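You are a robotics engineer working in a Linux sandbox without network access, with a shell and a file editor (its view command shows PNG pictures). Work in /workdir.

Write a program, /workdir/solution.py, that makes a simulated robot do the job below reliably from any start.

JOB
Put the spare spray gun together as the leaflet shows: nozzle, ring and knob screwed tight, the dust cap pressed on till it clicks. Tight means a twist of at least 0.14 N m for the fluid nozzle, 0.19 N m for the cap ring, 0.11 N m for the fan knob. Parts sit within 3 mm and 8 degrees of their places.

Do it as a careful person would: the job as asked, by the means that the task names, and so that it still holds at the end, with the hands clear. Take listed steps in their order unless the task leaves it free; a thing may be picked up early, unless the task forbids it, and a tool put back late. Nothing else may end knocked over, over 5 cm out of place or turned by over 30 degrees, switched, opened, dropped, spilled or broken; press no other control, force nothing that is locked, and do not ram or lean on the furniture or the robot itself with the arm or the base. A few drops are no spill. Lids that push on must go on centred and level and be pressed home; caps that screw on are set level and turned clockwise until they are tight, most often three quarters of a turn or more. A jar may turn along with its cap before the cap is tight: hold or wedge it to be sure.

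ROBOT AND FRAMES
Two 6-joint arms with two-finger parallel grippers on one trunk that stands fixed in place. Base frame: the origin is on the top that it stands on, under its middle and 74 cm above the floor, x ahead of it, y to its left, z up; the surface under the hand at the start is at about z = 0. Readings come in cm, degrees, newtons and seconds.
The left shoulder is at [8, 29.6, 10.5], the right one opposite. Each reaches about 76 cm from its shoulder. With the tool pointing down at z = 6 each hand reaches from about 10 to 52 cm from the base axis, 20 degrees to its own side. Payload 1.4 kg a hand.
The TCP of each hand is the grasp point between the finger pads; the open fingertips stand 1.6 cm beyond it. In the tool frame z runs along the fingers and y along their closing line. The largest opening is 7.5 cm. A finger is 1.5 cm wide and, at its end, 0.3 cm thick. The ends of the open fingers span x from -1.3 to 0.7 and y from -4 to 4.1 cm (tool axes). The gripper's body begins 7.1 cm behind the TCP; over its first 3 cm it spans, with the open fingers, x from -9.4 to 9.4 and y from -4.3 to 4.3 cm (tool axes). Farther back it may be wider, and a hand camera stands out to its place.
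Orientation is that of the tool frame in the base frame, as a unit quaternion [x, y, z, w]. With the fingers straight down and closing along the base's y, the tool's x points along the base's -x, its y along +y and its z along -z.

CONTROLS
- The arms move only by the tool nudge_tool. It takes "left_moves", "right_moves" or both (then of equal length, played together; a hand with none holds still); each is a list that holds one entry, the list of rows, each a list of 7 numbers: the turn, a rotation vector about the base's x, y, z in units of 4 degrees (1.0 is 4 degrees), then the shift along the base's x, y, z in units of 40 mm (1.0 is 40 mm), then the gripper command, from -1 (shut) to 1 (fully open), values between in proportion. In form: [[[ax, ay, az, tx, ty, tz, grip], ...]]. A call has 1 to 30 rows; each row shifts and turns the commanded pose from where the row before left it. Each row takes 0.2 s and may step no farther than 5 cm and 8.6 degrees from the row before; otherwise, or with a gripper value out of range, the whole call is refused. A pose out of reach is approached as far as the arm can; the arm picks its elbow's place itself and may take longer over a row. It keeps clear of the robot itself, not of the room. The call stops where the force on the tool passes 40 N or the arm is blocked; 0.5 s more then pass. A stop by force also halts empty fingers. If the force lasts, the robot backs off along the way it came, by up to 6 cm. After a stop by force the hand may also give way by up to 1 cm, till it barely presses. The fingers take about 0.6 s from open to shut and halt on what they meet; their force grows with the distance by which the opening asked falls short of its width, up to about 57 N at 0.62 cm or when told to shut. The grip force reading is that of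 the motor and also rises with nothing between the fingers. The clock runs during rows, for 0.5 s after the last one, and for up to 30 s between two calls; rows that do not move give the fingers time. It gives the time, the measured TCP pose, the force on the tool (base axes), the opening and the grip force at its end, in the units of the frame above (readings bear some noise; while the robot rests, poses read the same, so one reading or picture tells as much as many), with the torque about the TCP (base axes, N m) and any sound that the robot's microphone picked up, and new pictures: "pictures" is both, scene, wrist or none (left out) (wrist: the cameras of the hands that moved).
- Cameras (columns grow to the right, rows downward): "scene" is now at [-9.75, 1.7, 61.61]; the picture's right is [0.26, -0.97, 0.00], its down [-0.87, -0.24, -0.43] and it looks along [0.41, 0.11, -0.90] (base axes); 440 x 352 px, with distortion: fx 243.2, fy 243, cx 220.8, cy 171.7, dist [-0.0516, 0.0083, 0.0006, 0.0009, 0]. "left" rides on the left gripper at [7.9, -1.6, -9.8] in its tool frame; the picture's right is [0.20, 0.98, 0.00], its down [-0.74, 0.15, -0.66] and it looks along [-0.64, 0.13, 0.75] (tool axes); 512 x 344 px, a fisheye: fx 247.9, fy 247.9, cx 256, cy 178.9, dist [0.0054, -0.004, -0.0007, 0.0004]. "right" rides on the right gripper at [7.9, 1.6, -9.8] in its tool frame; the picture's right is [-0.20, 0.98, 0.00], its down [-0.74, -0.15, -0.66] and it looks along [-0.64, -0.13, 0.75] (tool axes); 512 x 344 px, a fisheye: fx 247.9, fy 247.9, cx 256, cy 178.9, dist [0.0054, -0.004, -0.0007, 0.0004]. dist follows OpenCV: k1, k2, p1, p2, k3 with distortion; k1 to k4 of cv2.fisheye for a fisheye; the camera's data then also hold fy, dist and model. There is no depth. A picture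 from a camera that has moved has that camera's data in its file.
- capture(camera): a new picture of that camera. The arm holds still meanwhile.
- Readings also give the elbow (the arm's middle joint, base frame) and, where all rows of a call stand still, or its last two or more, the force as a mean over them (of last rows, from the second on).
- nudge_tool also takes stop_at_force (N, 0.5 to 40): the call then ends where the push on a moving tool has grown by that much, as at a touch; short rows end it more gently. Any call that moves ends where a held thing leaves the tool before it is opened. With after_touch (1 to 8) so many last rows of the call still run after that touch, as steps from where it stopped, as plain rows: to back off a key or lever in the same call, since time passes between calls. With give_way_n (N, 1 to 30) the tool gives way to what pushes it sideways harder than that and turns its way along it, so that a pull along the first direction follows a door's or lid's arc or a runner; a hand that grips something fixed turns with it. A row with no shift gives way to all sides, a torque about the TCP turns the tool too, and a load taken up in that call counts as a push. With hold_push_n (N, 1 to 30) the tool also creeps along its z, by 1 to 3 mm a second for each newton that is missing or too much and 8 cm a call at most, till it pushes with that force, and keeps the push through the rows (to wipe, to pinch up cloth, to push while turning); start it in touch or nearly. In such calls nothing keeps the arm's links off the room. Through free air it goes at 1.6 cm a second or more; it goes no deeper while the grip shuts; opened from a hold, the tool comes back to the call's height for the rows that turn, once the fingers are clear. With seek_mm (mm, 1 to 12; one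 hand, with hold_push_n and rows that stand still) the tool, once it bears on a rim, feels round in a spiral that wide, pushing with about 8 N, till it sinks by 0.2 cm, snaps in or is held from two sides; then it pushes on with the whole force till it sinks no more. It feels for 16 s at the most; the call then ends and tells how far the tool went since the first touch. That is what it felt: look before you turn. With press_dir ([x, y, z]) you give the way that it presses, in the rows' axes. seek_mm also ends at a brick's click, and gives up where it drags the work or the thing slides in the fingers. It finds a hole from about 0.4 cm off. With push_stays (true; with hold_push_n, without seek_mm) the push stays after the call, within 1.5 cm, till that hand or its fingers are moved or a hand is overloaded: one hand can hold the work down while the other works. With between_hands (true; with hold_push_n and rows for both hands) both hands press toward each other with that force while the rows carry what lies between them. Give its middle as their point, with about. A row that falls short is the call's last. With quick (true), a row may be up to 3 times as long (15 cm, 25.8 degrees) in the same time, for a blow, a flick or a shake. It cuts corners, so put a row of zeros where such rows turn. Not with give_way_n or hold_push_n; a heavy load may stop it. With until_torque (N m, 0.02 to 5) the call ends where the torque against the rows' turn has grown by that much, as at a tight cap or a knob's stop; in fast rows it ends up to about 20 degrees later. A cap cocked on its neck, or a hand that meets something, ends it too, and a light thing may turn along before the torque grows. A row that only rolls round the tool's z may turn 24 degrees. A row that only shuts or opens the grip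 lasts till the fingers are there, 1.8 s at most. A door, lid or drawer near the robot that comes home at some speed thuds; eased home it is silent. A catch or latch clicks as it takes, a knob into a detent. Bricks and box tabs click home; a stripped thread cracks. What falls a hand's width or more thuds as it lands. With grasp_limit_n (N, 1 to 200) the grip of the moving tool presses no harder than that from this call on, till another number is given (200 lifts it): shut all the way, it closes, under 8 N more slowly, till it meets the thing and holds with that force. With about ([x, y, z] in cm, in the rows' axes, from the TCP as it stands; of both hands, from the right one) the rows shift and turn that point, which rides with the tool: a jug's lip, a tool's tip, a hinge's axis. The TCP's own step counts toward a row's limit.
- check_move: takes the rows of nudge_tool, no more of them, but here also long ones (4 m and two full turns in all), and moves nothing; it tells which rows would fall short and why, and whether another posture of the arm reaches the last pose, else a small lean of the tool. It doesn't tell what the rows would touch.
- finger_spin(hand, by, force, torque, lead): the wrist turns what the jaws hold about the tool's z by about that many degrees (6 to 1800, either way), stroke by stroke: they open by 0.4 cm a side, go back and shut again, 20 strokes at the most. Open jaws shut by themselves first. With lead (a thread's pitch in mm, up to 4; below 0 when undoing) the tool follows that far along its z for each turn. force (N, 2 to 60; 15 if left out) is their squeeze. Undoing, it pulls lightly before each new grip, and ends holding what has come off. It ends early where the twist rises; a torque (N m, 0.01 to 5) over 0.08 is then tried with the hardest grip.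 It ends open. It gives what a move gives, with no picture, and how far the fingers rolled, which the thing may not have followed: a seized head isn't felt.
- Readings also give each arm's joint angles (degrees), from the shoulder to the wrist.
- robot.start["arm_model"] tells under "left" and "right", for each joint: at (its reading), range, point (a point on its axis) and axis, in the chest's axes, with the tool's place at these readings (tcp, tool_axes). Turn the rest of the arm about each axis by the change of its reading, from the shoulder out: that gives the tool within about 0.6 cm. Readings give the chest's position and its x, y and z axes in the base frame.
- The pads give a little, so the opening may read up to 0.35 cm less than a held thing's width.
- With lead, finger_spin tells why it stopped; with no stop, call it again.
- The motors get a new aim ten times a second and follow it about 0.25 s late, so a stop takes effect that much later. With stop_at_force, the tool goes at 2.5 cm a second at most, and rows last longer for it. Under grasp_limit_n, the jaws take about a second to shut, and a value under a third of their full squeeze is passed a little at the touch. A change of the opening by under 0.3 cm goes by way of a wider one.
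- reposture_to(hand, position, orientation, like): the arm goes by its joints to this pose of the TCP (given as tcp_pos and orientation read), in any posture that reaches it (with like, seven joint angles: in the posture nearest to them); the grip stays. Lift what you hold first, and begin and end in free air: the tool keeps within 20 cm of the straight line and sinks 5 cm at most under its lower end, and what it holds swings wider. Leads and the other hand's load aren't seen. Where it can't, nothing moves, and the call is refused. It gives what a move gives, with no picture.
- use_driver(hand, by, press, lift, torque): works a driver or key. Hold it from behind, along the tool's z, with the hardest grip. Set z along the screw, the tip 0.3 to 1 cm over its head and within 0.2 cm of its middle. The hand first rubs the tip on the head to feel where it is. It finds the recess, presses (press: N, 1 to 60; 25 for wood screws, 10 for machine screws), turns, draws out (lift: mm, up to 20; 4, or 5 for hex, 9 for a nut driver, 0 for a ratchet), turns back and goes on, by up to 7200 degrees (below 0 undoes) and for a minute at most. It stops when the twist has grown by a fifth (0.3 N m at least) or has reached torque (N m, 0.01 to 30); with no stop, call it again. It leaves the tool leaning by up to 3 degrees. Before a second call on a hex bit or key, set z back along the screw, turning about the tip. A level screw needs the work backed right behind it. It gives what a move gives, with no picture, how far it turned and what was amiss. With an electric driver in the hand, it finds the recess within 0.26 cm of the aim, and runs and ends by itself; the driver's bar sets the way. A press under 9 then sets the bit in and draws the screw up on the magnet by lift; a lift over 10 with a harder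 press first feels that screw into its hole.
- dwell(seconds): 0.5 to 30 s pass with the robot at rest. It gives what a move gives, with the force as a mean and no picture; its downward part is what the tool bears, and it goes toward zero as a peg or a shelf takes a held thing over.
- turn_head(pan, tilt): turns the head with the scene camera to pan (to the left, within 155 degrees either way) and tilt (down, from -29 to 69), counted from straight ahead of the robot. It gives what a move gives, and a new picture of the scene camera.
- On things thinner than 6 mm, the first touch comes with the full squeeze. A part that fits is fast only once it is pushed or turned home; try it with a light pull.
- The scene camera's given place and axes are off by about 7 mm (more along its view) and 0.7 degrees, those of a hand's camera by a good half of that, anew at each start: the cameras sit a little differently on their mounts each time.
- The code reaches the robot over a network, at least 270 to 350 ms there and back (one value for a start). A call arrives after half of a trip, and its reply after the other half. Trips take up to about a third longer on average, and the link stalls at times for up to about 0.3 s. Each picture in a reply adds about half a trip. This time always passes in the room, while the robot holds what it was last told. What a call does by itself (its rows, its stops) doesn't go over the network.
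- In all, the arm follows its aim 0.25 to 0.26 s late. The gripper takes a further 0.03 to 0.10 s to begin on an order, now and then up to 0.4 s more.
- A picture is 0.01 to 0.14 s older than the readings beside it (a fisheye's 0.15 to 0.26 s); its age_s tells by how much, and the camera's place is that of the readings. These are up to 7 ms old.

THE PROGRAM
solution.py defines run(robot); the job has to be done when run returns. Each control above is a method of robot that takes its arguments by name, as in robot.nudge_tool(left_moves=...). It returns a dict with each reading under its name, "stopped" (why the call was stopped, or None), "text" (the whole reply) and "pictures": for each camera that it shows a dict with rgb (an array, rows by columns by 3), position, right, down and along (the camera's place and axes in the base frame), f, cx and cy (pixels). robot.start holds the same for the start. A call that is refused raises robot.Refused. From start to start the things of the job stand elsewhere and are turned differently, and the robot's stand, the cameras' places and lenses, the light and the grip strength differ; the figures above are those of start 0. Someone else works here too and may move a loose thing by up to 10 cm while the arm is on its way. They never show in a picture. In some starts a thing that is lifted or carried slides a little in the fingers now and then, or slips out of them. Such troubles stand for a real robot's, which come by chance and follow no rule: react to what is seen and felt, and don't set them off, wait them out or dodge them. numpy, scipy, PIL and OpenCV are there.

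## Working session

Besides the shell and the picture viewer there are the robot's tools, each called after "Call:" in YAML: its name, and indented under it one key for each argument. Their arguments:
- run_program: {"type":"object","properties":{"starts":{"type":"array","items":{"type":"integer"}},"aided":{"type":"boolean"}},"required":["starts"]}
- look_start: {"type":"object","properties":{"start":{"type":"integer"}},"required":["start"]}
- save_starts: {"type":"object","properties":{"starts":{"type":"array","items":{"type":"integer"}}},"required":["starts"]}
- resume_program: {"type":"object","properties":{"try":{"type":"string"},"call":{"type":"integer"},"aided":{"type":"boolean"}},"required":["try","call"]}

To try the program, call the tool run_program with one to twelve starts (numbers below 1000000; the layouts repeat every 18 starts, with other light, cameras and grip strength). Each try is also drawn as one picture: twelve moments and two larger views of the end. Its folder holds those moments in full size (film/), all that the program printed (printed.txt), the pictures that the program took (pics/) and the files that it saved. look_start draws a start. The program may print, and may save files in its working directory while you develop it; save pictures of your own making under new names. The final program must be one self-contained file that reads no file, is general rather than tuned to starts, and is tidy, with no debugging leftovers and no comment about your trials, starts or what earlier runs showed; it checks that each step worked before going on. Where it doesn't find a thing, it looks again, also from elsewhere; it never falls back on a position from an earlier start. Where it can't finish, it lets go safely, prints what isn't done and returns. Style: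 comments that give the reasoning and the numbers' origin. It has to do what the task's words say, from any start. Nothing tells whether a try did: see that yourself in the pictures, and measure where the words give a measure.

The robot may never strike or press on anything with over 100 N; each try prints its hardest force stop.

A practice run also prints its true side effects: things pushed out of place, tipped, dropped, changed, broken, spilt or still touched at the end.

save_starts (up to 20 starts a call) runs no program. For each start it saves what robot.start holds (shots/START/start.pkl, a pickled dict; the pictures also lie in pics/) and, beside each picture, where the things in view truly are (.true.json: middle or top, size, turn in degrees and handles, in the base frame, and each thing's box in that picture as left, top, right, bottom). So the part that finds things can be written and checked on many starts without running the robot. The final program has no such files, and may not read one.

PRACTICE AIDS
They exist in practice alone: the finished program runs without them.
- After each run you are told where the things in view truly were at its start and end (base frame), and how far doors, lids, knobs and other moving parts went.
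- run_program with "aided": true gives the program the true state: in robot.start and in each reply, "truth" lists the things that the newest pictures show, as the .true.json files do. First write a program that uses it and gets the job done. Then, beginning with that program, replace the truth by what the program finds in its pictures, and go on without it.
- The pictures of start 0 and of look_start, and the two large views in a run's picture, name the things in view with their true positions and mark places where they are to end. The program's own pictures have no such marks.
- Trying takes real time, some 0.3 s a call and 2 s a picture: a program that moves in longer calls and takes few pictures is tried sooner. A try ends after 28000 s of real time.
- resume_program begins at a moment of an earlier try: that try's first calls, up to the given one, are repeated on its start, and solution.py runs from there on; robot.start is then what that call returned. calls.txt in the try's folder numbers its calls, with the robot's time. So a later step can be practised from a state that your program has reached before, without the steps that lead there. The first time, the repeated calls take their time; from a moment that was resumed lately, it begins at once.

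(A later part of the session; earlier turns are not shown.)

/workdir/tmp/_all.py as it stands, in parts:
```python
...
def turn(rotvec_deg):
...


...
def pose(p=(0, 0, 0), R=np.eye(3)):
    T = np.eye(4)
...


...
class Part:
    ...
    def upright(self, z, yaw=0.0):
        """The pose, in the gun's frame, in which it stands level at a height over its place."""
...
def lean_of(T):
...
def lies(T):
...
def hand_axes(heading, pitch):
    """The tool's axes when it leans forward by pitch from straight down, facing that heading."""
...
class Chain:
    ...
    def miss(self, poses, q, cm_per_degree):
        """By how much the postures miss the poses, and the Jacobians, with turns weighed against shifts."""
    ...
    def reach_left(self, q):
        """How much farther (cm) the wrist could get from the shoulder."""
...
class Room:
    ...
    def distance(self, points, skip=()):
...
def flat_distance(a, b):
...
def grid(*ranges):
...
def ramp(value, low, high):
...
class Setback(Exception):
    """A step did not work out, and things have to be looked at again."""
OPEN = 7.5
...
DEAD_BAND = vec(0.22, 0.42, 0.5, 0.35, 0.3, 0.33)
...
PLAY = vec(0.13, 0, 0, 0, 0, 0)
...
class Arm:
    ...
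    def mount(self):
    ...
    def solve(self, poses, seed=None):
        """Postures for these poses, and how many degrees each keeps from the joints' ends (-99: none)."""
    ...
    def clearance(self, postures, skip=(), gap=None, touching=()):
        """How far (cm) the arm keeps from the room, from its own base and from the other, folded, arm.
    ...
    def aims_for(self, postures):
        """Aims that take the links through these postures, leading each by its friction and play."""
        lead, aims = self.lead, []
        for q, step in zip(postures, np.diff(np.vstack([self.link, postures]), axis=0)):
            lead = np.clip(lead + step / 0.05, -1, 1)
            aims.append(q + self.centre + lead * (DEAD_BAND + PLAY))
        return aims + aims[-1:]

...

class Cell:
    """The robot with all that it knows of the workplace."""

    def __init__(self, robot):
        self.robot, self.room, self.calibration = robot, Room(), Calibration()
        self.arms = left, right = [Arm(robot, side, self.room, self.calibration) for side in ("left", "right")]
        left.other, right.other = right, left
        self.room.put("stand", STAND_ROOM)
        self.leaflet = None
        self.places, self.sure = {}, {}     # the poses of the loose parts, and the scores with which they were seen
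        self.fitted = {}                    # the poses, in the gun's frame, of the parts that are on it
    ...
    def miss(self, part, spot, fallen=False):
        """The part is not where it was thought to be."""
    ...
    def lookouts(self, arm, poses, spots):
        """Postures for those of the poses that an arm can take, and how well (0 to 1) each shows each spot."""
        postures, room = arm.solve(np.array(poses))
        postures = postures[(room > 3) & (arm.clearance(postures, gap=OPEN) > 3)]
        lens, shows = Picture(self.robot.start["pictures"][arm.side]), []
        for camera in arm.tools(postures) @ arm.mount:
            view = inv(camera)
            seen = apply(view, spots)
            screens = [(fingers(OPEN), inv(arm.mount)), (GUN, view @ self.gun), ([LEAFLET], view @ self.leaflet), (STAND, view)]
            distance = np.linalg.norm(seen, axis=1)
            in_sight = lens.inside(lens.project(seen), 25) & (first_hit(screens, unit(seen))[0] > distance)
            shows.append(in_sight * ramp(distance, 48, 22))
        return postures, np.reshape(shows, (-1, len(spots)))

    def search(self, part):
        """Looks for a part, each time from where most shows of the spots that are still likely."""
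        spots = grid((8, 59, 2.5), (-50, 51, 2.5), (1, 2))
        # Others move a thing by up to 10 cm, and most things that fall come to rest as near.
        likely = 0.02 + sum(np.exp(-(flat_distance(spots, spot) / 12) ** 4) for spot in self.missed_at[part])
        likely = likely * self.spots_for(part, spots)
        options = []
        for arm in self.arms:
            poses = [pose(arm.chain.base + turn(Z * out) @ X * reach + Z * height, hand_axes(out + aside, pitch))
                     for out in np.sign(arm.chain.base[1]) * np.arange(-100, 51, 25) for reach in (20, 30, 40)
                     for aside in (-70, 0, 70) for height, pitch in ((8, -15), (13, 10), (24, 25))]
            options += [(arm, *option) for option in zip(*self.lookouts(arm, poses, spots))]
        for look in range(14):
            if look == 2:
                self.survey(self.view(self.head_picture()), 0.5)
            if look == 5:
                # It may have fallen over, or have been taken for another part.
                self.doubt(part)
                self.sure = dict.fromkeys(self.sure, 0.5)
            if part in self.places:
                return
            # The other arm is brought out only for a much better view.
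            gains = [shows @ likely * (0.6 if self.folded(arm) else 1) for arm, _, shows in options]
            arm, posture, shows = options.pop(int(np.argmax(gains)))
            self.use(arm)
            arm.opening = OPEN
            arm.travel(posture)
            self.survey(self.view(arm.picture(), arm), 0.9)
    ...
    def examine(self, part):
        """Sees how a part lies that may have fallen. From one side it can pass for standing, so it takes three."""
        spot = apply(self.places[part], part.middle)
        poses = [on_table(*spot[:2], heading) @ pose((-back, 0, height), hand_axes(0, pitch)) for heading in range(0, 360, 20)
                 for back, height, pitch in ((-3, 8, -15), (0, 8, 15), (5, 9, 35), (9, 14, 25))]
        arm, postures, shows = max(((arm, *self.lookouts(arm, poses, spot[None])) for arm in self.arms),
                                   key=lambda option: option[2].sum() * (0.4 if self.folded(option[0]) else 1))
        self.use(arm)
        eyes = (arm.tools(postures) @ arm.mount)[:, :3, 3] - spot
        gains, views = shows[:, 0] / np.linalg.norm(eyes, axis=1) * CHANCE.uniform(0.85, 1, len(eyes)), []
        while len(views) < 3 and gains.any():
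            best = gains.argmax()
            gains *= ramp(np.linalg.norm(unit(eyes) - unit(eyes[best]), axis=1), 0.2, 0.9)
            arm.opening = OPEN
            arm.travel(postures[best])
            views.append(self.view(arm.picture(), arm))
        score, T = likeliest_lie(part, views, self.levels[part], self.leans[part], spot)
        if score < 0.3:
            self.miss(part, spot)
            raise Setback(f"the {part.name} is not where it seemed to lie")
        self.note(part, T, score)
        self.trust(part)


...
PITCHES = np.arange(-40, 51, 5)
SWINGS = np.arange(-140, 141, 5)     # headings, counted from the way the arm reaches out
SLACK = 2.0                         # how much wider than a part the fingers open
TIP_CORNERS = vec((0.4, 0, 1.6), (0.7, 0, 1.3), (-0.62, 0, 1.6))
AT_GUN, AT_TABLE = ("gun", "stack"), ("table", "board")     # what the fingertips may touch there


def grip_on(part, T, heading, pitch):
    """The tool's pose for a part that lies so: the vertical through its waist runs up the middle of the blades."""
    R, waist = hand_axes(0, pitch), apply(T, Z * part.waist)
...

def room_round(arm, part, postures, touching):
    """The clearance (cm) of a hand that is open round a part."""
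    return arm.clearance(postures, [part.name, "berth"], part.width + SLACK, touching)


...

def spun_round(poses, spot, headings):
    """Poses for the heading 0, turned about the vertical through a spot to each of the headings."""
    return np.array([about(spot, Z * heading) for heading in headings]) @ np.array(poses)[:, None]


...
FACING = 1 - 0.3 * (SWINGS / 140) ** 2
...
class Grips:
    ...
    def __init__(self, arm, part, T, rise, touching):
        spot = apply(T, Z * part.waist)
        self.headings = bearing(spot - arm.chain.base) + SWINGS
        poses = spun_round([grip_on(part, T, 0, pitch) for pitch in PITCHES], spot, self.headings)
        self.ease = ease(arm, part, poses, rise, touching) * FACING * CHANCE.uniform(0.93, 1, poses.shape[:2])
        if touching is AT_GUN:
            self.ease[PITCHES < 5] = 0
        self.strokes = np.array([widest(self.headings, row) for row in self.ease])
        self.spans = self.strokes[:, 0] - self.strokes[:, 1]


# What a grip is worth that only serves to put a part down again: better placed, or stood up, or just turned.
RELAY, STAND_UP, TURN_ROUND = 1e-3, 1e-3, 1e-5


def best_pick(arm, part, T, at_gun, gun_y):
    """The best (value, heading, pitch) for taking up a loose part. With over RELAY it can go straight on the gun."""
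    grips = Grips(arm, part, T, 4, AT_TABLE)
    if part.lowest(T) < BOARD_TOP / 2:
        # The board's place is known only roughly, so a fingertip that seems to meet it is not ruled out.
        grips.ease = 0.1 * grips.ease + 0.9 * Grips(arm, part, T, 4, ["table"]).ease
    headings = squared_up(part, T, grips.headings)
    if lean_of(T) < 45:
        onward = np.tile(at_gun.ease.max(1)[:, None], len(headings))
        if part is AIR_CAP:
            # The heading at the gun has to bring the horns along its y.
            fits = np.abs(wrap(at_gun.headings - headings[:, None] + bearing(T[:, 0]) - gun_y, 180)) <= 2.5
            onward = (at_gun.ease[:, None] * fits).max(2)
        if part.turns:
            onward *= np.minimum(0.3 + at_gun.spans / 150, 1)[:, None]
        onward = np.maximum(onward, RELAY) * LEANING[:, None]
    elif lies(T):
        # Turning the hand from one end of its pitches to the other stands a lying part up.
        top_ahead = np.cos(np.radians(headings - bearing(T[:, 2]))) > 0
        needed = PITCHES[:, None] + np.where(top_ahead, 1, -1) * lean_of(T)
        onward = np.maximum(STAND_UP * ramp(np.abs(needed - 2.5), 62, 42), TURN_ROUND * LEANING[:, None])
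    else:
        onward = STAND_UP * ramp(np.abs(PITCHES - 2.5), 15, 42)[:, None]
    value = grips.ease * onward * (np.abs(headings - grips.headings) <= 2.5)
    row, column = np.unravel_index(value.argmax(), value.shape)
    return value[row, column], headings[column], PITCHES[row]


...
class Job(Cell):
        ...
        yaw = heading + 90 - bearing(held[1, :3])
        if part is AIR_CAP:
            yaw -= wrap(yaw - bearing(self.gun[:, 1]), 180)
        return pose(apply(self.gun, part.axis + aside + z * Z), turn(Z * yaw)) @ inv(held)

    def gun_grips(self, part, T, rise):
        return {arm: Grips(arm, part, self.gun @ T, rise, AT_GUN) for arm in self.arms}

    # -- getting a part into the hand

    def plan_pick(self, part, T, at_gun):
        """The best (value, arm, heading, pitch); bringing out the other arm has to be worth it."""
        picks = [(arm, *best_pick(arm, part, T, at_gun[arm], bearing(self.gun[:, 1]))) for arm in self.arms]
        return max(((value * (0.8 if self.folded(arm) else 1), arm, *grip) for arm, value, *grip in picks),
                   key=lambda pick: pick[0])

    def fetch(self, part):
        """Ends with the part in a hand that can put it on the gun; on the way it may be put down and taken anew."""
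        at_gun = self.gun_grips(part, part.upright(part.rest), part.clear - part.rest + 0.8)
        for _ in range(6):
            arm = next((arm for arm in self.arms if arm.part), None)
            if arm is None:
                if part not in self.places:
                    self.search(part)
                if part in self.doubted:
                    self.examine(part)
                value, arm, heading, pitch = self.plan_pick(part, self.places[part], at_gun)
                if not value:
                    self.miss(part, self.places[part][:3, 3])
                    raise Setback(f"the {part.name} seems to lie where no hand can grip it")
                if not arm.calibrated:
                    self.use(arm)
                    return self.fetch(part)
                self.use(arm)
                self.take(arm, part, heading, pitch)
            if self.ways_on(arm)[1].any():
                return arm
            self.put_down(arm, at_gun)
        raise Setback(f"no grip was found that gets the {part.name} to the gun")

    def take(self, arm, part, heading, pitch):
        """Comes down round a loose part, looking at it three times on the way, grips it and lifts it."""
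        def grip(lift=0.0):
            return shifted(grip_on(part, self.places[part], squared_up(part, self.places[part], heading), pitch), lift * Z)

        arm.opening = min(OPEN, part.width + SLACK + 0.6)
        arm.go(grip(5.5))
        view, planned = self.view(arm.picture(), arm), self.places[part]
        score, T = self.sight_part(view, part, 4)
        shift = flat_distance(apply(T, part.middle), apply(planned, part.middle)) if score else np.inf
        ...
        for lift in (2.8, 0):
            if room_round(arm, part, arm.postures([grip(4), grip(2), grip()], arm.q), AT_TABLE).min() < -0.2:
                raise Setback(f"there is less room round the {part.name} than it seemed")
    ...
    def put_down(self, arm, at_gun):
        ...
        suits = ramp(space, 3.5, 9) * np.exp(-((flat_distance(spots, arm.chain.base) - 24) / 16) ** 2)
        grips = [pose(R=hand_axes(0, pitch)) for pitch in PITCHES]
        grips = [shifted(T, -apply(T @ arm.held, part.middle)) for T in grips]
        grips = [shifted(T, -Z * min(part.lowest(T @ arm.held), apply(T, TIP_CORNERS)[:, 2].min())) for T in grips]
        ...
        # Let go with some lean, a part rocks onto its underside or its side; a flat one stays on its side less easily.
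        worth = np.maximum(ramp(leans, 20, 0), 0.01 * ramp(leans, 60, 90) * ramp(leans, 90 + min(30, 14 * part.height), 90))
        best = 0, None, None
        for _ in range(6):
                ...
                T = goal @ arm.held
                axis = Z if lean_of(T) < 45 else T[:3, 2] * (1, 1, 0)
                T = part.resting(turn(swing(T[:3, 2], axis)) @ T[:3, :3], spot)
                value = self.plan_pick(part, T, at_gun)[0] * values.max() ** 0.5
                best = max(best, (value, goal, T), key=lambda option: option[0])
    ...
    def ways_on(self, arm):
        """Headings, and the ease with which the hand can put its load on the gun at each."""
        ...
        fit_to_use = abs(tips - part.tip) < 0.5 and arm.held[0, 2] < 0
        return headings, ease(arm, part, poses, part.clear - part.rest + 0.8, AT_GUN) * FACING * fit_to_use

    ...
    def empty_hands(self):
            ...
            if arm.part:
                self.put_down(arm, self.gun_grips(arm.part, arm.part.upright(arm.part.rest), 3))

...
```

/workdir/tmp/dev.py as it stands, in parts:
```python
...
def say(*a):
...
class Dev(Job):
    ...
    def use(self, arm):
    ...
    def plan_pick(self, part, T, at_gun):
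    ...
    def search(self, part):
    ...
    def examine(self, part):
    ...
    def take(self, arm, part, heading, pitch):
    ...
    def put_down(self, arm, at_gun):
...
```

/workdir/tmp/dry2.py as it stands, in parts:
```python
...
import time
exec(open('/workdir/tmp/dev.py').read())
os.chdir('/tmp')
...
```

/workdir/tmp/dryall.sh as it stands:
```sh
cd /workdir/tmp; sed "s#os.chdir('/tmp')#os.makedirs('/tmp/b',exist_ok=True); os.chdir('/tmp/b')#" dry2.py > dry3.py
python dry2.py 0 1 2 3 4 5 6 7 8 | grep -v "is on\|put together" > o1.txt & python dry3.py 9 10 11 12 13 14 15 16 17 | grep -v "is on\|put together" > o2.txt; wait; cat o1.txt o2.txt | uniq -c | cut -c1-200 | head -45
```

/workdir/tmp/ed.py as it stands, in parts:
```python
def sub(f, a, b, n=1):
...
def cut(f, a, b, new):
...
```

```bash
cd /workdir; cp -r src tmp/src_v5; cat tmp/ed.py; cat tmp/dryall.sh; cat build.sh; cat > tmp/e1.py <<'EOF'
import sys; sys.path.insert(0,'/workdir/tmp')
from ed import *
# 1, 2
sub('j_', "SLACK = 2.0                         #", "SLACK = 2.3                         #")
cut('j_', "def room_round(", "def spun_round(", '''def room_round(arm, part, postures, touching=(), skip=()):
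    """The clearance (cm) of a hand that is open round a part."""
    return arm.clearance(postures, [part.name, "berth", *skip], part.width + SLACK, touching)


def ease(arm, part, poses, rise, touching):
    """How well (over 0: feasible, up to 1) an arm can take these poses round a part, and go straight up from them."""
    flat = poses.reshape(-1, 4, 4)
    result = np.ones(len(flat))
    for lift in (0, rise):
        good = np.flatnonzero(result > 0)
        if len(good):
            postures, room = arm.solve(pose(lift * Z) @ flat[good])
            margins = [(room - 1.5) / 6, (room_round(arm, part, postures, touching) - 0.3) / 2,
                       (arm.chain.reach_left(postures) - 2) / 7]
            if touching is not AT_GUN:
                # Away from the gun's top the hand is placed to some 5 mm only; a tight spot is the last resort.
                clear = room_round(arm, part, postures, skip=AT_TABLE)
                margins.append(np.maximum((clear - 0.9) / 2, DETOUR * (clear - 0.3) / 2))
            result[good] = np.min([result[good], *margins], 0)
    return np.maximum(result, 0).reshape(poses.shape[:-2])


def in_view(arm, part, poses):
    """Tells (from 0.1 to 1) how freely the hand's camera sees what is between the fingertips at these poses."""
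    line = np.linspace(Z, arm.mount[:3, 3], 10)[3:]
    points = np.einsum("...ij,bj->...bi", poses[..., :3, :3], line) + poses[..., None, :3, 3]
    return 0.1 + 0.9 * ramp(arm.room.distance(points, [part.name, "berth", "table"]).min(-1), 0.2, 1.5)


''')
sub('j_', '''        self.spans = self.strokes[:, 0] - self.strokes[:, 1]


# What a grip is worth that only serves to put a part down again: better placed, or stood up, or just turned.
RELAY, STAND_UP, TURN_ROUND = 1e-3, 1e-3, 1e-5
''', '''        self.spans = self.strokes[:, 0] - self.strokes[:, 1]
        self.ease *= in_view(arm, part, poses)
''')
sub('j_', '''what the fingertips may touch there
''', '''what the fingertips may touch there
# What a grip is worth, against 1 for the best, that only serves to put a part down again: better placed or stood up,
# or just turned round.
DETOUR, TURN_ROUND = 1e-3, 1e-5
''')
sub('j_', "With over RELAY it", "With over DETOUR it")
sub('j_', "np.maximum(onward, RELAY)", "np.maximum(onward, DETOUR)")
sub('j_', "np.maximum(STAND_UP * ramp", "np.maximum(DETOUR * ramp")
sub('j_', "onward = STAND_UP * ramp", "onward = DETOUR * ramp")
sub('k_', "arm.opening = min(OPEN, part.width + SLACK + 0.6)", "arm.opening = min(OPEN, part.width + SLACK)")
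sub('k_', "AT_TABLE).min() < -0.2:", "AT_TABLE).min() < 0.1:")
sub('k_', '''        return headings, ease(arm, part, poses, part.clear - part.rest + 0.8, AT_GUN) * FACING * fit_to_use''',
'''        eases = ease(arm, part, poses, part.clear - part.rest + 0.8, AT_GUN)
        return headings, eases * in_view(arm, part, poses) * FACING * fit_to_use''')
# 3
sub('h_', "            aims.append(q + self.centre + lead * (DEAD_BAND + PLAY))",
 "            aims.append(np.clip(q + self.centre + lead * (DEAD_BAND + PLAY), self.chain.low + 0.1, self.chain.high - 0.1))")
EOF
python tmp/e1.py; grep -n "RELAY\|STAND_UP" src/*.py tmp/dev.py tmp/t_*.py | head
```

```text
def sub(f, a, b, n=1):
    f = f if '/' in f else [x for x in __import__('glob').glob('/workdir/src/%s*' % f)][0]
    s = open(f).read(); assert s.count(a) >= 1, (f, a); assert n == 0 or s.count(a) == n, (f, a, s.count(a)); open(f, 'w').write(s.replace(a, b))
def cut(f, a, b, new):
    f = f if '/' in f else [x for x in __import__('glob').glob('/workdir/src/%s*' % f)][0]
    s = open(f).read(); i = s.index(a); j = s.index(b, i); open(f, 'w').write(s[:i] + new + s[j:])
cd /workdir/tmp; sed "s#os.chdir('/tmp')#os.makedirs('/tmp/b',exist_ok=True); os.chdir('/tmp/b')#" dry2.py > dry3.py
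python dry2.py 0 1 2 3 4 5 6 7 8 | grep -v "is on\|put together" > o1.txt & python dry3.py 9 10 11 12 13 14 15 16 17 | grep -v "is on\|put together" > o2.txt; wait; cat o1.txt o2.txt | uniq -c | cut -c1-200 | head -45
#!/bin/bash
# usage: build.sh [extra files]
cd /workdir; cat src/[a-y]_*.py "$@" > solution.py; python -m py_compile solution.py && wc -l solution.py
```

```bash
cd /workdir; cat tmp/dev.py; cat tmp/t_drop.py tmp/t_full.py; ls runs | tail -30
```

```text
# ================= development wrapper
import pickle, time, traceback, functools
DEV = dict(globals().get("DEV", {}))
class Logged:
    def __init__(self, robot):
        self._r, self.start, self.Refused, self.log = robot, robot.start, robot.Refused, []
        self.t = 0
    def __getattr__(self, name):
        f = getattr(self._r, name)
        def call(**kw):
            r = f(**kw); self.log.append((name, kw, r)); self.t = r.get("time_s", self.t); return r
        return call
    def save(self, extra=None):
        def slim(r):
            r = dict(r); r['pictures'] = {k: {**v, 'rgb': cv2.imencode('.png', np.ascontiguousarray(v['rgb']))[1]} for k, v in (r.get('pictures') or {}).items()}
            return r
        pickle.dump(dict(start=slim(self.start), calls=[(n, kw, slim(r)) for n, kw, r in self.log], extra=extra), open('log.pkl', 'wb'))

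_J = [None]
def say(*a):
    r = _J[0].robot
    with open("dbg.txt", "a") as f:
        _print(f"[{len(r.log)} {r.t:.0f}s]", *a, file=f)
_print = print
def print(*a):
    say("PRINT", *a)

def truth(name):
    r = _J[0].robot
    for _, _, rep in r.log[::-1] + [(0, 0, r.start)]:
        t = rep.get("truth") or []
        for x in (t["things"] if isinstance(t, dict) else t):
            if x["name"] == name:
                return f"TRUE {x['centre']} foot {x['foot_top_z'][0]} yaw {x['yaw']} tilt {x['tilt']}"
    return ""

def pstr(T, part):
    return "None" if T is None else f"{apply(T, part.middle)} foot {T[2,3]:.2f} lean {lean_of(T):.0f} yaw {bearing(T[:,0]):.0f}"

class Dev(Job):
    shots = []
    def keep(self, arm, what, part, **k):
        self.shots.append(dict(call=len(self.robot.log), side=arm.side, what=what, part=part and part.name, tool=arm.tool, mount=arm.mount,
                               gun=self.gun, held=arm.held, place=self.places.get(part), gap=arm.gap,
                               fitted={p.name: T for p, T in self.fitted.items()}) | k)
    def off(self, arm, part, held):
        D = inv(self.gun) @ arm.tool @ held
        h = turn(Z * (arm.heading - bearing(self.gun[:, 0])))
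        return f"fwd,side,z {(D[:3, 3] - part.axis) @ h} lean {np.degrees(D[:3, 2] @ h)[:2]} yaw {bearing(D[:, 0]):.0f} F {arm.force} gap {arm.gap}"
    def use(self, arm):
        was = arm.calibrated; super().use(arm)
        if not was: say("calibrated", arm.side, "gun", self.calibration.x[:3], {p.name[-5:]: (T[:2, 3].round(0).tolist(), round(float(self.sure[p]), 2)) for p, T in self.places.items()})
    def plan_pick(self, part, T, at_gun):
        r = super().plan_pick(part, T, at_gun); say("  plan", part.name, f"{r[0]:.2g}", r[1].side, f"heading {r[2]:.0f} pitch {r[3]}", pstr(T, part)); return r
    def search(self, part):
        say("search", part.name); super().search(part); say("  found", pstr(self.places[part], part), round(self.sure[part], 2), truth(part.name))
    def examine(self, part):
        say("examine", part.name); super().examine(part); say("  lies", pstr(self.places[part], part), round(self.sure[part], 2), truth(part.name))
    def take(self, arm, part, heading, pitch):
        self._arm = arm; say("take", part.name); super().take(arm, part, heading, pitch)
    def sight_part(self, view, part, radius):
        s, T = super().sight_part(view, part, radius); self.keep(self._arm, "table", part, place=self.places[part] if T is None else T)
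        say(f"  look {s:.2f}", pstr(T, part), truth(part.name)); return s, T
    def sight_gun(self, arm, picture, reach=6):
        before = inv(arm.tool) @ self.gun; ok = super().sight_gun(arm, picture, reach)
        d = difference(before, inv(arm.tool) @ self.gun, 17 * Z)
        if not ok or np.abs(d[:3]).max() > 0.15: say("  gun", ok, d)
        return ok
    def sight_load(self, arm, picture):
        before = arm.held; ok = super().sight_load(arm, picture); self.keep(arm, "held", arm.part)
        say("  load", ok, "change", difference(before, arm.held, arm.part.middle), self.off(arm, arm.part, arm.held) if arm.tool[2, 3] > 11 else arm.gap, truth(arm.part.name)); return ok
    def sight_fitted(self, arm, picture, part):
        T = super().sight_fitted(arm, picture, part)
        self.keep(arm, "after", part, **({} if T is None else dict(fitted={p.name: t for p, t in (self.fitted | {part: T}).items()})))
        say("  sits", part.name, pstr(T, part), truth(part.name)); return T
    def lower(self, arm, over):
        follow = arm.follow
        def logged(postures, **k):
            try: follow(postures, **k)
            finally: say("    star" if len(postures) > 9 else "    sink", self.off(arm, arm.part, arm.held))
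        arm.follow = logged
        say("    from", self.off(arm, arm.part, arm.held))
        try: super().lower(arm, over)
        finally: del arm.follow
    def sight_horns(self, arm, picture):
        super().sight_horns(arm, picture)
        if AIR_CAP in self.done and DUST_CAP not in self.fitted: say(f"  horns {self.horns_askew():.1f} gun y {bearing(self.gun[:, 1]):.0f}", truth("air cap"))
    turned = dict.fromkeys(PARTS, 0.0)
    def screw(self, part):
        try: super().screw(part)
        finally: say("  screwed", part.name, pstr(self.fitted.get(part), part), truth(part.name))
    def shut(self, arm, part, squeeze, *a):
        try: super().shut(arm, part, squeeze, *a)
        finally:
            if part not in self.fitted or abs(arm.gap - part.width) > 0.2: say("  shut", arm.gap, squeeze, "F", arm.force)
    def put_down(self, arm, at_gun):
        part = arm.part; say("put down", part.name); super().put_down(arm, at_gun); say("  at", pstr(self.places[part], part))
    def regrip(self, part):
        r = super().regrip(part); say("regrip", part.name, r[0].side, "pitch", round(lean_of(r[1]) - 180), np.round(r[2]), "gap", r[0].gap); return r
    def take_off(self, part):
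        say("take off", part.name); super().take_off(part)
    def twist(self, arm, part, held, first, last, **o):
        b = arm.heading; r = super().twist(arm, part, held, first, last, **o); self.turned[part] += wrap(b - arm.heading - 150) + 150
        say(f"  twist {first:.0f}>{last:.0f} at {arm.heading:.0f} total {self.turned[part]:.0f} M {self.resistance(arm, part):.2f}", self.off(arm, part, held), "STOP" if r and "torque" in r else r or "", arm.sounds); return r
    def press(self, part):
        try: super().press(part)
        finally: say("  sounds", [a.sounds for a in self.arms], truth("air cap"))

def run(robot):
    np.set_printoptions(precision=2, suppress=True, linewidth=250)
    robot = Logged(robot)
    job = _J[0] = globals().get("Trial", Dev)(robot)
    try:
        job.work()
    except Exception:
        say(traceback.format_exc()); _print(traceback.format_exc()[-400:])
    say("end"); _print("time", robot.t, "calls", len(robot.log))
    robot.save(job.shots)

def true_of(name):
    r = _J[0].robot
    for _, _, rep in r.log[::-1] + [(0, 0, r.start)]:
        t = rep.get("truth") or []
        for x in (t["things"] if isinstance(t, dict) else t):
            if x["name"] == name: return x

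class Dropper(Dev):
    def drop(self, arm, height, tilt):
        part = arm.part
        spots = grid((14, 45, 2.0), (-30, 31, 2.0), (0, 1))
        spots = spots[(self.room.distance(spots, ["table"]) > 6) & (flat_distance(spots, arm.tool[:3, 3]) < 22)]
        pitch = 180 - lean_of(arm.tool)
        goals = np.array([pose(spot + Z * height, hand_axes(bearing(spot - arm.chain.base) + self.rng.uniform(-70, 70), pitch + tilt * self.rng.choice([-1, 1]) * self.rng.uniform(.7, 1)))
                          for spot in spots[self.rng.integers(len(spots), size=400)]])
        q, room = arm.solve(goals); good = (room > 3) & (arm.clearance(q) > 1)
        if good.any(): arm.travel(q[good][0])
        arm.set_fingers(part.width + 1.5); arm.set_fingers(0); arm.play([arm.aim] * 3)
        say("DROPPED", part.name, height, tilt, good.sum(), arm.tool[:3, 3])
        self.attempt(self.check_load, arm); self.recover()

class Trial(Dropper):
    def take(self, arm, part, heading, pitch):
        super().take(arm, part, heading, pitch)
        if part in self.victims:
            self.victims.remove(part)
            if part.peg or self.rng.random() < .3:
                arm.glide(shifted(arm.tool, vec(*self.rng.uniform(-.5, .5, 2), 0)))
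                arm.set_fingers(part.width + 1.5); arm.set_fingers(0); say("DROPPED low", part.name)
            else: self.drop(arm, self.rng.choice([6, 8]), 55)
            raise Setback("TEST DROP")
    def work(self):
        self.rng = np.random.default_rng(int(abs(self.robot.start["left_tcp_pos"][0] * 1000)) + DEV.get("seed", 0))
        self.victims = [PARTS[i] for i in self.rng.choice(7, 3, False, np.array([2.5, .7, 2, 1.5, 1, 1, 1.5]) / 10.2)]
        super().work()
019_start3
019_start7
020_start0
020_start11
020_start14
020_start15
020_start2
020_start3
020_start4
020_start6
020_start8
020_start9
021_start0
021_start11
021_start14
021_start3
021_start7
021_start8
022_start1
022_start10
022_start11
022_start14
022_start15
022_start17
022_start2
022_start3
022_start4
022_start5
022_start7
022_start8
```

```bash
cd /workdir; cat > tmp/e1.py <<'EOF'
import sys; sys.path.insert(0,'/workdir/tmp')
from ed import *
# 4
sub('k_', "        grips = [pose(R=hand_axes(0, pitch)) for pitch in PITCHES]\n", "        grips = [pose(R=hand_axes(0, pitch)) for pitch in range(-55, 66, 5)]\n")
sub('k_', '''        worth = np.maximum(ramp(leans, 20, 0), 0.01 * ramp(leans, 60, 90) * ramp(leans, 90 + min(30, 14 * part.height), 90))
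''', '''        on_side = ramp(leans, 60, 90) * ramp(leans, 90 + min(30, 14 * part.height), 90)
        worth = ramp(leans, 20, 0) + 0.01 * on_side + 1e-6 * ramp(leans, 150, 180)
''')
sub('k_', "axis = Z if lean_of(T) < 45 else T[:3, 2] * (1, 1, 0)", "axis = T[:3, 2] * ((1, 1, 0) if lies(T) else Z)")
sub('k_', "value = self.plan_pick(part, T, at_gun)[0] * values.max() ** 0.5", "value = (self.plan_pick(part, T, at_gun)[0] + 1e-9) * values.max() ** 0.5")
# 5
sub('i_', '''        """Postures for those of the poses that an arm can take, and how well (0 to 1) each shows each spot."""
''', '''        """Postures for those of the poses that an arm can take, and how well (0 to 1) each shows each spot."""
''')
sub('i_', '''        options = []
        for arm in self.arms:
            poses = [pose(arm.chain.base + turn(Z * out) @ X * reach + Z * height, hand_axes(out + aside, pitch))
                     for out in np.sign(arm.chain.base[1]) * np.arange(-100, 51, 25) for reach in (20, 30, 40)
                     for aside in (-70, 0, 70) for height, pitch in ((8, -15), (13, 10), (24, 25))]
            options += [(arm, *option) for option in zip(*self.lookouts(arm, poses, spots))]
''', '''        options = [(arm, *option) for arm in self.arms for option in zip(*self.lookouts(arm, vantages(arm), spots))]
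''')
sub('i_', '''

class Cell:''', '''

def vantages(arm):
    """Poses all over an arm's reach from which its camera looks at the table."""
    return [pose(arm.chain.base + turn(Z * out) @ X * reach + Z * height, hand_axes(out + aside, pitch))
            for out in np.sign(arm.chain.base[1]) * np.arange(-100, 51, 25) for reach in (20, 30, 40)
            for aside in (-70, 0, 70) for height, pitch in ((8, -15), (13, 10), (24, 25))]


class Cell:''')
sub('i_', "((arm, *self.lookouts(arm, poses, spot[None])) for arm in self.arms)", "((arm, *self.lookouts(arm, poses + vantages(arm), spot[None])) for arm in self.arms)")
sub('i_', '''                self.sure = dict.fromkeys(self.sure, 0.5)
''', '''                self.sure, self.missed_at[part] = dict.fromkeys(self.sure, 0.5), []
''')
# 6
cut('k_', "    def fetch(self, part):", "    def take(self", '''    def fetch(self, part):
        """Ends with the part in a hand that can put it on the gun; on the way it may be put down and taken anew."""
        for _ in range(6):
            arm = next((arm for arm in self.arms if arm.part), None) or self.pick_up(part)
            if arm.part is part and self.ways_on(arm)[1].any():
                return arm
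            self.put_down(arm)
        raise Setback(f"no grip was found that gets the {part.name} to the gun")

    def pick_up(self, part, or_neighbour=True):
        """Finds a loose part and takes it up; or, where another one bars the fingers, that one. Gives the arm."""
        if part not in self.places:
            self.search(part)
        if part in self.doubted:
            self.examine(part)
        spot = self.places[part][:3, 3]
        value, arm, heading, pitch = self.plan_pick(part, self.places[part], self.ways_to_gun(part))
        if not value:
            for other, T in list(self.places.items()):
                if or_neighbour and other is not part and flat_distance(T[:3, 3], spot) < other.radius + part.radius + 2.5:
                    return self.pick_up(other, False)
            self.miss(part, spot)
            raise Setback(f"the {part.name} seems to lie where no hand can grip it")
        calibrated = arm.calibrated
        self.use(arm)
        if not calibrated:
            return self.pick_up(part, or_neighbour)
        self.take(arm, part, heading, pitch)
        return arm

''')
sub('k_', '''    # -- getting a part into the hand
''', '''    def ways_to_gun(self, part):
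        return self.gun_grips(part, part.upright(part.rest), part.clear - part.rest + 0.8)

    # -- getting a part into the hand
''')
sub('k_', "    def put_down(self, arm, at_gun):", "    def put_down(self, arm):")
sub('k_', '''        part = arm.part
        spots = grid((12, 45''', '''        part, at_gun = arm.part, self.ways_to_gun(arm.part)
        spots = grid((12, 45''')
sub('k_', "self.put_down(arm, self.gun_grips(arm.part, arm.part.upright(arm.part.rest), 3))", "self.put_down(arm)")
sub('/workdir/tmp/dev.py', '''    def put_down(self, arm, at_gun):
        part = arm.part; say("put down", part.name); super().put_down(arm, at_gun)''', '''    def put_down(self, arm):
        part = arm.part; say("put down", part.name); super().put_down(arm)''')
EOF
python tmp/e1.py; grep -n "put_down\|at_gun" tmp/dry2.py tmp/t_*.py; cat tmp/dry2.py | head -80
```

```text
# kinematic dry run with stubbed sight
from v import *
import time
exec(open('/workdir/tmp/dev.py').read())
os.chdir('/tmp')
BY={p.name:p for p in PARTS}
class Rb:
    class Refused(Exception): pass
    def __init__(s,n):
        s.start=start(n); s.c={h:Chain(s.start,h) for h in('left','right')}
        s.things={t['name']:t for m in (n,n+18,n+36) for f in glob.glob(f'/workdir/shots/{m}/pics/000_*.true.json') for t in json.load(open(f))['things']}
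        s.q={h:c.at.copy() for h,c in s.c.items()}; s.g={h:7.5 for h in s.c}; s.n=0; s.rows=0; s.width=2
    def reply(s):
        r=dict(s.start); r['stopped']=None; r['time_s']=s.n*0.95+s.rows*.2; r['pictures']={}; r['heard']='snap' if s.width==3.6 and min(s.g.values())<3.7 else None
        for h,c in s.c.items():
            T=c.forward(s.q[h])[0][0]; r[h+'_tcp_pos']=T[:3,3]; r[h+'_orientation']=Rotation.from_matrix(T[:3,:3]).as_quat(); r[h+'_joint angles']=np.insert(s.q[h],2,0); r[h+'_finger_gap']=s.g[h]
        return r
    def capture(s,camera): s.n+=1; return dict(pictures={camera:s.start['pictures'][camera]})
    def nudge_tool(s,**k):
        s.n+=1
        for h,c in s.c.items():
            for row in k.get(h+'_moves',[[]])[0]:
                row=np.array(row); s.rows+=1; assert np.linalg.norm(row[:3])*4<=8.6 and np.linalg.norm(row[3:6])*4<=5,row
                T=c.forward(s.q[h])[0][0]; T=pose(T[:3,3]+row[3:6]*4,turn(row[:3]*4)@T[:3,:3])
                q,m=c.inverse(T,s.q[h]); s.q[h]=q[0]; s.g[h]=(row[6]+1)*3.75 or s.width
                if not m[0] or (q[0]<c.low).any() or (q[0]>c.high).any(): say('LIMIT',h,q)
        return s.reply()
DEAD_BAND*=1e-3; PLAY*=1e-3
LEAN=float(os.environ.get('LEAN',0)); rnd=np.random.default_rng(1)
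class Stub(Job):
    def survey(s,view,weight=1):
        if s.sure: return
        for p in PARTS:
            t=s.robot._r.things.get(p.name)
            if t is None: s.set_fitted(p,pose(p.axis+p.seat*Z)); say('skipped',p.name); continue
            lean=LEAN and (p.falls()[1:][:1+(LEAN>100)] or [0])[-1]
            s.note(p,p.resting(turn(Z*t['yaw'])@turn(Y*lean),vec(*t['centre'][:2],p.peg)))
    def view(s,*a): return None
    def sight_part(s,v,part,r): return 1,s.places[part]
    def sight_gun(s,*a): return True
    def sight_fingers(s,*a): return True
    def sight_load(s,*a): return True
    def sight_horns(s,*a):
        if RING in s.fitted and not hasattr(s,'_h'): s._h=1; s.set_fitted(AIR_CAP,AIR_CAP.upright(16,97))
    def sight_fitted(s,arm,pic,part): return pose(part.axis+part.seat*Z,s.fitted[part][:3,:3])
    def shut(s,arm,part,sq,*a): s.robot._r.width=part.width-0.1; super().shut(arm,part,sq)
    def resistance(s,arm,part): return 1.0*(s.turned[part]>360*part.turns)
class Trial(Dev,Stub): pass
Logged.save=lambda *a:None
for n in sys.argv[1:]:
    open('dbg.txt','w'); Dev.turned=dict.fromkeys(PARTS,0.0); t=time.time(); r=Rb(int(n)); _p=_print; _print=lambda *a,**k:_p(*a,**k) if k else None; run(r); _print=_p
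    L=open('dbg.txt').read(); open(f'/workdir/tmp/dry_{n}.txt','w').write(L)
    _print(n,'calls',r.n,'time',round(r.reply()['time_s']),'cpu',round(time.time()-t),'relays',L.count('put down'),'limits',L.count('LIMIT'),[l.split('PRINT ')[1] for l in L.split('\n') if 'PRINT' in l and 'is on' not in l][:4], L[-600:] if 'Traceback' in L else '',flush=True)
```

```bash
cd /workdir; cat tmp/o1.txt tmp/o2.txt | cut -c1-120; mkdir -p tmp/dry_old; cp tmp/dry_[0-9]*.txt tmp/dry_old/; ./build.sh; echo; bash tmp/dryall.sh
```

```text
0 fluid nozzle 1 true tilt 119 yaw 133.0 | 0.80 lean 119 dir -47 off [ 1.25  0.06 -0.08] 0.9s
2 fluid nozzle 3 true tilt 90 yaw 103.0 | 0.78 lean 90 dir 11 off [ 1.8  -0.83 -0.03] 2.6s
3 fluid nozzle 2 true tilt 90 yaw 89.0 | 0.78 lean 90 dir 2 off [-0.67  0.75 -0.1 ] 1.3s
3 air cap 3 true tilt 0 yaw -105.0 | 1.00 lean 0 dir 13 off [-0.13  0.78 -0.25] 3.0s
4 fluid nozzle 2 true tilt 59 yaw 64.0 | 0.00 None 4.5s
4 air cap 2 true tilt 98 yaw 25.0 | 0.77 lean 97 dir -77 off [ 0.25  0.09 -0.01] 1.9s
6 air cap 2 true tilt 0 yaw -118.0 | 0.00 None 0.0s
9 fluid nozzle 2 true tilt 118 yaw -26.0 | 0.79 lean 119 dir -135 off [1.08 0.68 0.03] 1.7s
9 air cap 3 true tilt 0 yaw -17.0 | 0.66 lean 0 dir 32 off [ 0.88 -0.07 -0.22] 1.9s
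11 fluid nozzle 2 true tilt 90 yaw 66.0 | 0.45 lean 90 dir 155 off [-0.17 -0.36 -0.01] 0.9s
11 air cap 2 true tilt 133 yaw -176.0 | 0.91 lean 134 dir -83 off [ 0.12 -0.06  0.07] 2.0s
14 fluid nozzle 1 true tilt 0 yaw 34.0 | 0.84 lean 0 dir -30 off [ 0.53 -0.37 -0.06] 1.1s
14 air cap 2 true tilt 0 yaw -166.0 | 0.99 lean 0 dir 47 off [ 0.26 -0.34 -0.25] 1.7s
15 fluid nozzle 3 true tilt 119 yaw 22.0 | 0.84 lean 119 dir 97 off [ 1.35 -0.54 -0.03] 1.9s
15 air cap 3 true tilt 98 yaw 24.0 | 0.43 lean 98 dir -158 off [ 1.35 -0.14  0.06] 2.6s
0 cap ring 1 true tilt 0 yaw 56.0 | 0.99 lean 0 dir 57 off [ 1.17 -0.22 -0.06] 0.4s
0 dust cap 3 true tilt 180 yaw 6.0 | 0.84 lean 180 dir 139 off [ 1.05 -0.31 -0.12] 1.6s
0 fan knob 3 true tilt 90 yaw 154.0 | 0.88 lean 90 dir -115 off [ 1.14  0.06 -0.18] 2.4s
2 cap ring 2 true tilt 180 yaw -55.0 | 0.95 lean 180 dir -169 off [-0.1  -0.82 -0.13] 0.9s
2 fan knob 3 true tilt 0 yaw -88.0 | 0.64 lean 0 dir -27 off [ 1.63 -0.77 -0.17] 1.4s
3 cap ring 1 true tilt 0 yaw -93.0 | 0.88 lean 1 dir 83 off [0.64 0.73 0.02] 0.4s
3 dust cap 2 true tilt 180 yaw 16.0 | 0.47 lean 180 dir -36 off [ 0.74  0.86 -0.31] 0.4s
3 fan knob 2 true tilt 180 yaw 127.0 | 0.00 None 0.0s
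4 cap ring 2 true tilt 180 yaw -143.0 | 0.97 lean 180 dir -134 off [ 0.84  0.32 -0.1 ] 0.9s
4 dust cap 2 true tilt 180 yaw 23.0 | 0.80 lean 179 dir -80 off [0.18 0.34 0.05] 0.9s
4 fan knob 3 true tilt 62 yaw -116.0 | 0.87 lean 62 dir -95 off [ 0.97  0.45 -0.03] 2.3s
6 cap ring 1 true tilt 0 yaw -121.0 | 0.91 lean 0 dir 19 off [ 0.96 -0.28 -0.09] 0.4s
6 dust cap 1 true tilt 180 yaw 57.0 | 0.98 lean 179 dir -148 off [ 0.25 -0.26  0.15] 0.3s
6 fan knob 2 true tilt 180 yaw -7.0 | 0.48 lean 180 dir -38 off [ 0.84 -0.87 -0.11] 0.6s
8 cap ring 3 true tilt 180 yaw 34.0 | 0.86 lean 179 dir -44 off [-0.54 -0.28 -0.09] 1.6s
8 dust cap 2 true tilt 180 yaw -84.0 | 0.97 lean 179 dir -109 off [-1.18 -0.43  0.06] 0.9s
8 fan knob 2 true tilt 180 yaw 99.0 | 0.49 lean 180 dir -57 off [-1.08 -0.58 -0.13] 0.6s
9 cap ring 2 true tilt 0 yaw -110.0 | 1.00 lean 0 dir -29 off [ 0.51 -0.31 -0.15] 0.9s
9 dust cap 1 true tilt 0 yaw 166.0 | 0.98 lean 0 dir -9 off [ 0.68  0.15 -0.04] 0.4s
9 fan knob 3 true tilt 90 yaw -102.0 | 0.94 lean 90 dir 168 off [ 0.46  0.06 -0.15] 2.3s
11 cap ring 2 true tilt 0 yaw 28.0 | 1.00 lean 0 dir 77 off [ 0.06  0.19 -0.12] 0.8s
11 dust cap 3 true tilt 180 yaw -65.0 | 0.93 lean 179 dir 24 off [0.17 0.   0.11] 1.3s
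14 dust cap 3 true tilt 90 yaw -49.0 | 0.93 lean 90 dir 41 off [ 0.42 -0.37 -0.22] 1.3s
14 fan knob 2 true tilt 90 yaw -157.0 | 0.87 lean 90 dir 114 off [ 0.51  0.11 -0.2 ] 1.3s
15 cap ring 2 true tilt 0 yaw -116.0 | 1.00 lean 0 dir 76 off [ 1.21 -0.18  0.01] 0.9s
15 dust cap 3 true tilt 0 yaw 153.0 | 0.99 lean 0 dir 163 off [ 1.22 -0.33  0.03] 1.5s
15 fan knob 2 true tilt 90 yaw 8.0 | 0.89 lean 90 dir -83 off [ 0.95 -0.07 -0.23] 1.4s
2354 solution.py

      1 0 calls 362 time 866 cpu 35 relays 1 limits 0 [] 
      1 1 calls 346 time 843 cpu 25 relays 0 limits 0 [] 
      1 2 calls 349 time 858 cpu 25 relays 0 limits 0 [] 
      1 3 calls 378 time 860 cpu 22 relays 0 limits 0 [] 
      1 4 calls 344 time 831 cpu 24 relays 0 limits 0 [] 
      1 5 calls 376 time 871 cpu 22 relays 0 limits 0 [] 
      1 6 calls 385 time 885 cpu 33 relays 1 limits 0 [] 
      1 7 calls 341 time 832 cpu 23 relays 0 limits 0 [] 
      1 8 calls 342 time 833 cpu 24 relays 0 limits 0 [] 
      1 9 calls 343 time 835 cpu 22 relays 0 limits 0 [] 
      1 10 calls 399 time 896 cpu 23 relays 0 limits 0 [] 
      1 11 calls 312 time 792 cpu 22 relays 0 limits 0 [] 
      1 12 calls 346 time 837 cpu 24 relays 0 limits 0 [] 
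      1 13 calls 323 time 805 cpu 22 relays 0 limits 0 [] 
      1 14 calls 366 time 910 cpu 35 relays 1 limits 0 [] 
      1 15 calls 346 time 840 cpu 23 relays 0 limits 0 [] 
      1 16 calls 350 time 846 cpu 23 relays 0 limits 0 [] 
      1 the air cap's horns stay askew
      1 17 calls 429 time 940 cpu 21 relays 0 limits 0 [] 
```

```bash
cd /workdir/tmp; for n in $(seq 0 17); do echo "== $n"; paste -d'|' <(grep -h "plan\|regrip" dry_old/dry_$n.txt | grep -v "^$" | sed 's/^\[[^]]*\] *//; s/\[ *[-0-9. ]*\] foot.*//; s/gap.*//' | grep "regrip.*\(knob\|nozzle\|ring\)" | cut -c8-) <(grep -h "regrip" dry_$n.txt | sed 's/^\[[^]]*\] *//; s/gap.*//' | grep "regrip.*\(knob\|nozzle\|ring\)"| cut -c8-) ; done 2>&1 | grep -v nozzle | head -60; grep -c "put down" dry_old/dry_*.txt | grep -v ":0"; grep -B3 "put down" dry_0.txt dry_6.txt dry_14.txt | cut -c1-170
```

```text
== 0
cap ring left pitch -20 [ 36. -88.] |cap ring left pitch -20 [ 36. -88.] 
fan knob left pitch -5 [ -26. -110.] |fan knob right pitch -45 [117.   3.] 
== 1
cap ring left pitch -20 [  22. -102.] |cap ring left pitch -20 [  22. -102.] 
fan knob right pitch -35 [118.   4.] |fan knob right pitch -40 [118.   4.] 
== 2
cap ring left pitch -30 [  15. -109.] |cap ring right pitch -35 [114. -10.] 
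fan knob right pitch -35 [118.   4.] |fan knob right pitch -40 [118.   4.] 
== 3
cap ring right pitch -20 [ 93. -31.] |cap ring right pitch -20 [ 93. -31.] 
fan knob right pitch -5 [ 16. -48.] |fan knob right pitch -5 [ 16. -48.] 
== 4
cap ring left pitch -25 [  16. -108.] |cap ring left pitch -25 [  16. -108.] 
fan knob right pitch -35 [119.   5.] |fan knob right pitch -40 [119.   5.] 
== 5
cap ring left pitch -20 [ 40. -84.] |cap ring left pitch -20 [ 40. -84.] 
fan knob left pitch -5 [ -27. -101.] |fan knob left pitch -10 [ -42. -111.] 
== 6
cap ring left pitch -20 [ 38. -86.] |cap ring left pitch -20 [ 38. -86.] 
fan knob left pitch -10 [ -38. -112.] |fan knob left pitch -5 [ -28. -102.] 
== 7
cap ring right pitch -30 [122.  -2.] |cap ring right pitch -30 [122.  -2.] 
fan knob right pitch -35 [127.   3.] |fan knob right pitch -40 [127.   3.] 
== 8
cap ring left pitch -20 [  10. -114.] |cap ring right pitch -30 [121.  -3.] 
fan knob right pitch -35 [126.   7.] |fan knob right pitch -40 [126.   2.] 
== 9
cap ring right pitch -30 [123.  -1.] |cap ring right pitch -30 [123.  -1.] 
fan knob right pitch -35 [127.   3.] |fan knob right pitch -40 [127.   3.] 
== 10
cap ring right pitch -20 [ 95. -29.] |cap ring right pitch -20 [ 95. -29.] 
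fan knob right pitch -5 [ 18. -46.] |fan knob right pitch -5 [ 13. -46.] 
== 11
cap ring right pitch -35 [122.  -2.] |cap ring right pitch -35 [122.  -2.] 
fan knob right pitch -35 [126.   7.] |fan knob right pitch -40 [126.   2.] 
== 12
cap ring left pitch -20 [ 31. -93.] |cap ring left pitch -20 [ 31. -93.] 
fan knob right pitch -40 [120.   1.] |fan knob right pitch -40 [120.   6.] 
fan knob right pitch -40 [120.   1.] |
== 13
cap ring left pitch -20 [  23. -101.] |cap ring left pitch -20 [  23. -101.] 
fan knob right pitch -35 [119.   5.] |fan knob right pitch -40 [119.   5.] 
== 14
cap ring left pitch -20 [  22. -102.] |cap ring left pitch -20 [  22. -102.] 
fan knob right pitch -35 [130.   6.] |fan knob right pitch -40 [130.   6.] 
== 15
cap ring right pitch -30 [120.  -4.] |cap ring right pitch -30 [120.  -4.] 
fan knob right pitch -35 [124.   5.] |fan knob right pitch -40 [124.   5.] 
== 16
cap ring left pitch -20 [ 36. -88.] |cap ring left pitch -20 [ 36. -88.] 
fan knob right pitch -45 [117.   3.] |fan knob right pitch -45 [117.   3.] 
== 17
cap ring right pitch -20 [ 76. -48.] |cap ring right pitch -20 [ 76. -48.] 
fan knob right pitch -15 [ -8. -57.] |fan knob right pitch -15 [ -8. -57.] 
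dry_old/dry_0.txt:1
dry_0.txt-[66 124s]   look 1.00 [39.   17.    1.11] foot 0.00 lean 0 yaw -32 
dry_0.txt-[67 126s]   shut 1.7999999999999998 30 F [-0.4  0.1  0.6]
dry_0.txt-[70 130s]   load True change [-0.  0. -0.  0.  0.  0.] 1.7999999999999998 
dry_0.txt:[70 130s] put down fluid nozzle
--
dry_6.txt-[66 125s]   look 1.00 [13.5  43.5   1.11] foot 0.00 lean 0 yaw 129 
dry_6.txt-[67 127s]   shut 1.7999999999999998 30 F [ 0.9 -1.2  0.5]
dry_6.txt-[70 131s]   load True change [-0. -0. -0.  0.  0.  0.] 1.7999999999999998 
dry_6.txt:[70 131s] put down fluid nozzle
--
dry_14.txt-[77 161s]   look 1.00 [21.6   2.9   1.11] foot 0.00 lean 0 yaw 97 
dry_14.txt-[78 163s]   shut 1.7999999999999998 30 F [-0.8  0.8 -0.1]
dry_14.txt-[81 167s]   load True change [-0.  0. -0. -0. -0. -0.] 1.7999999999999998 
dry_14.txt:[81 167s] put down fluid nozzle
```

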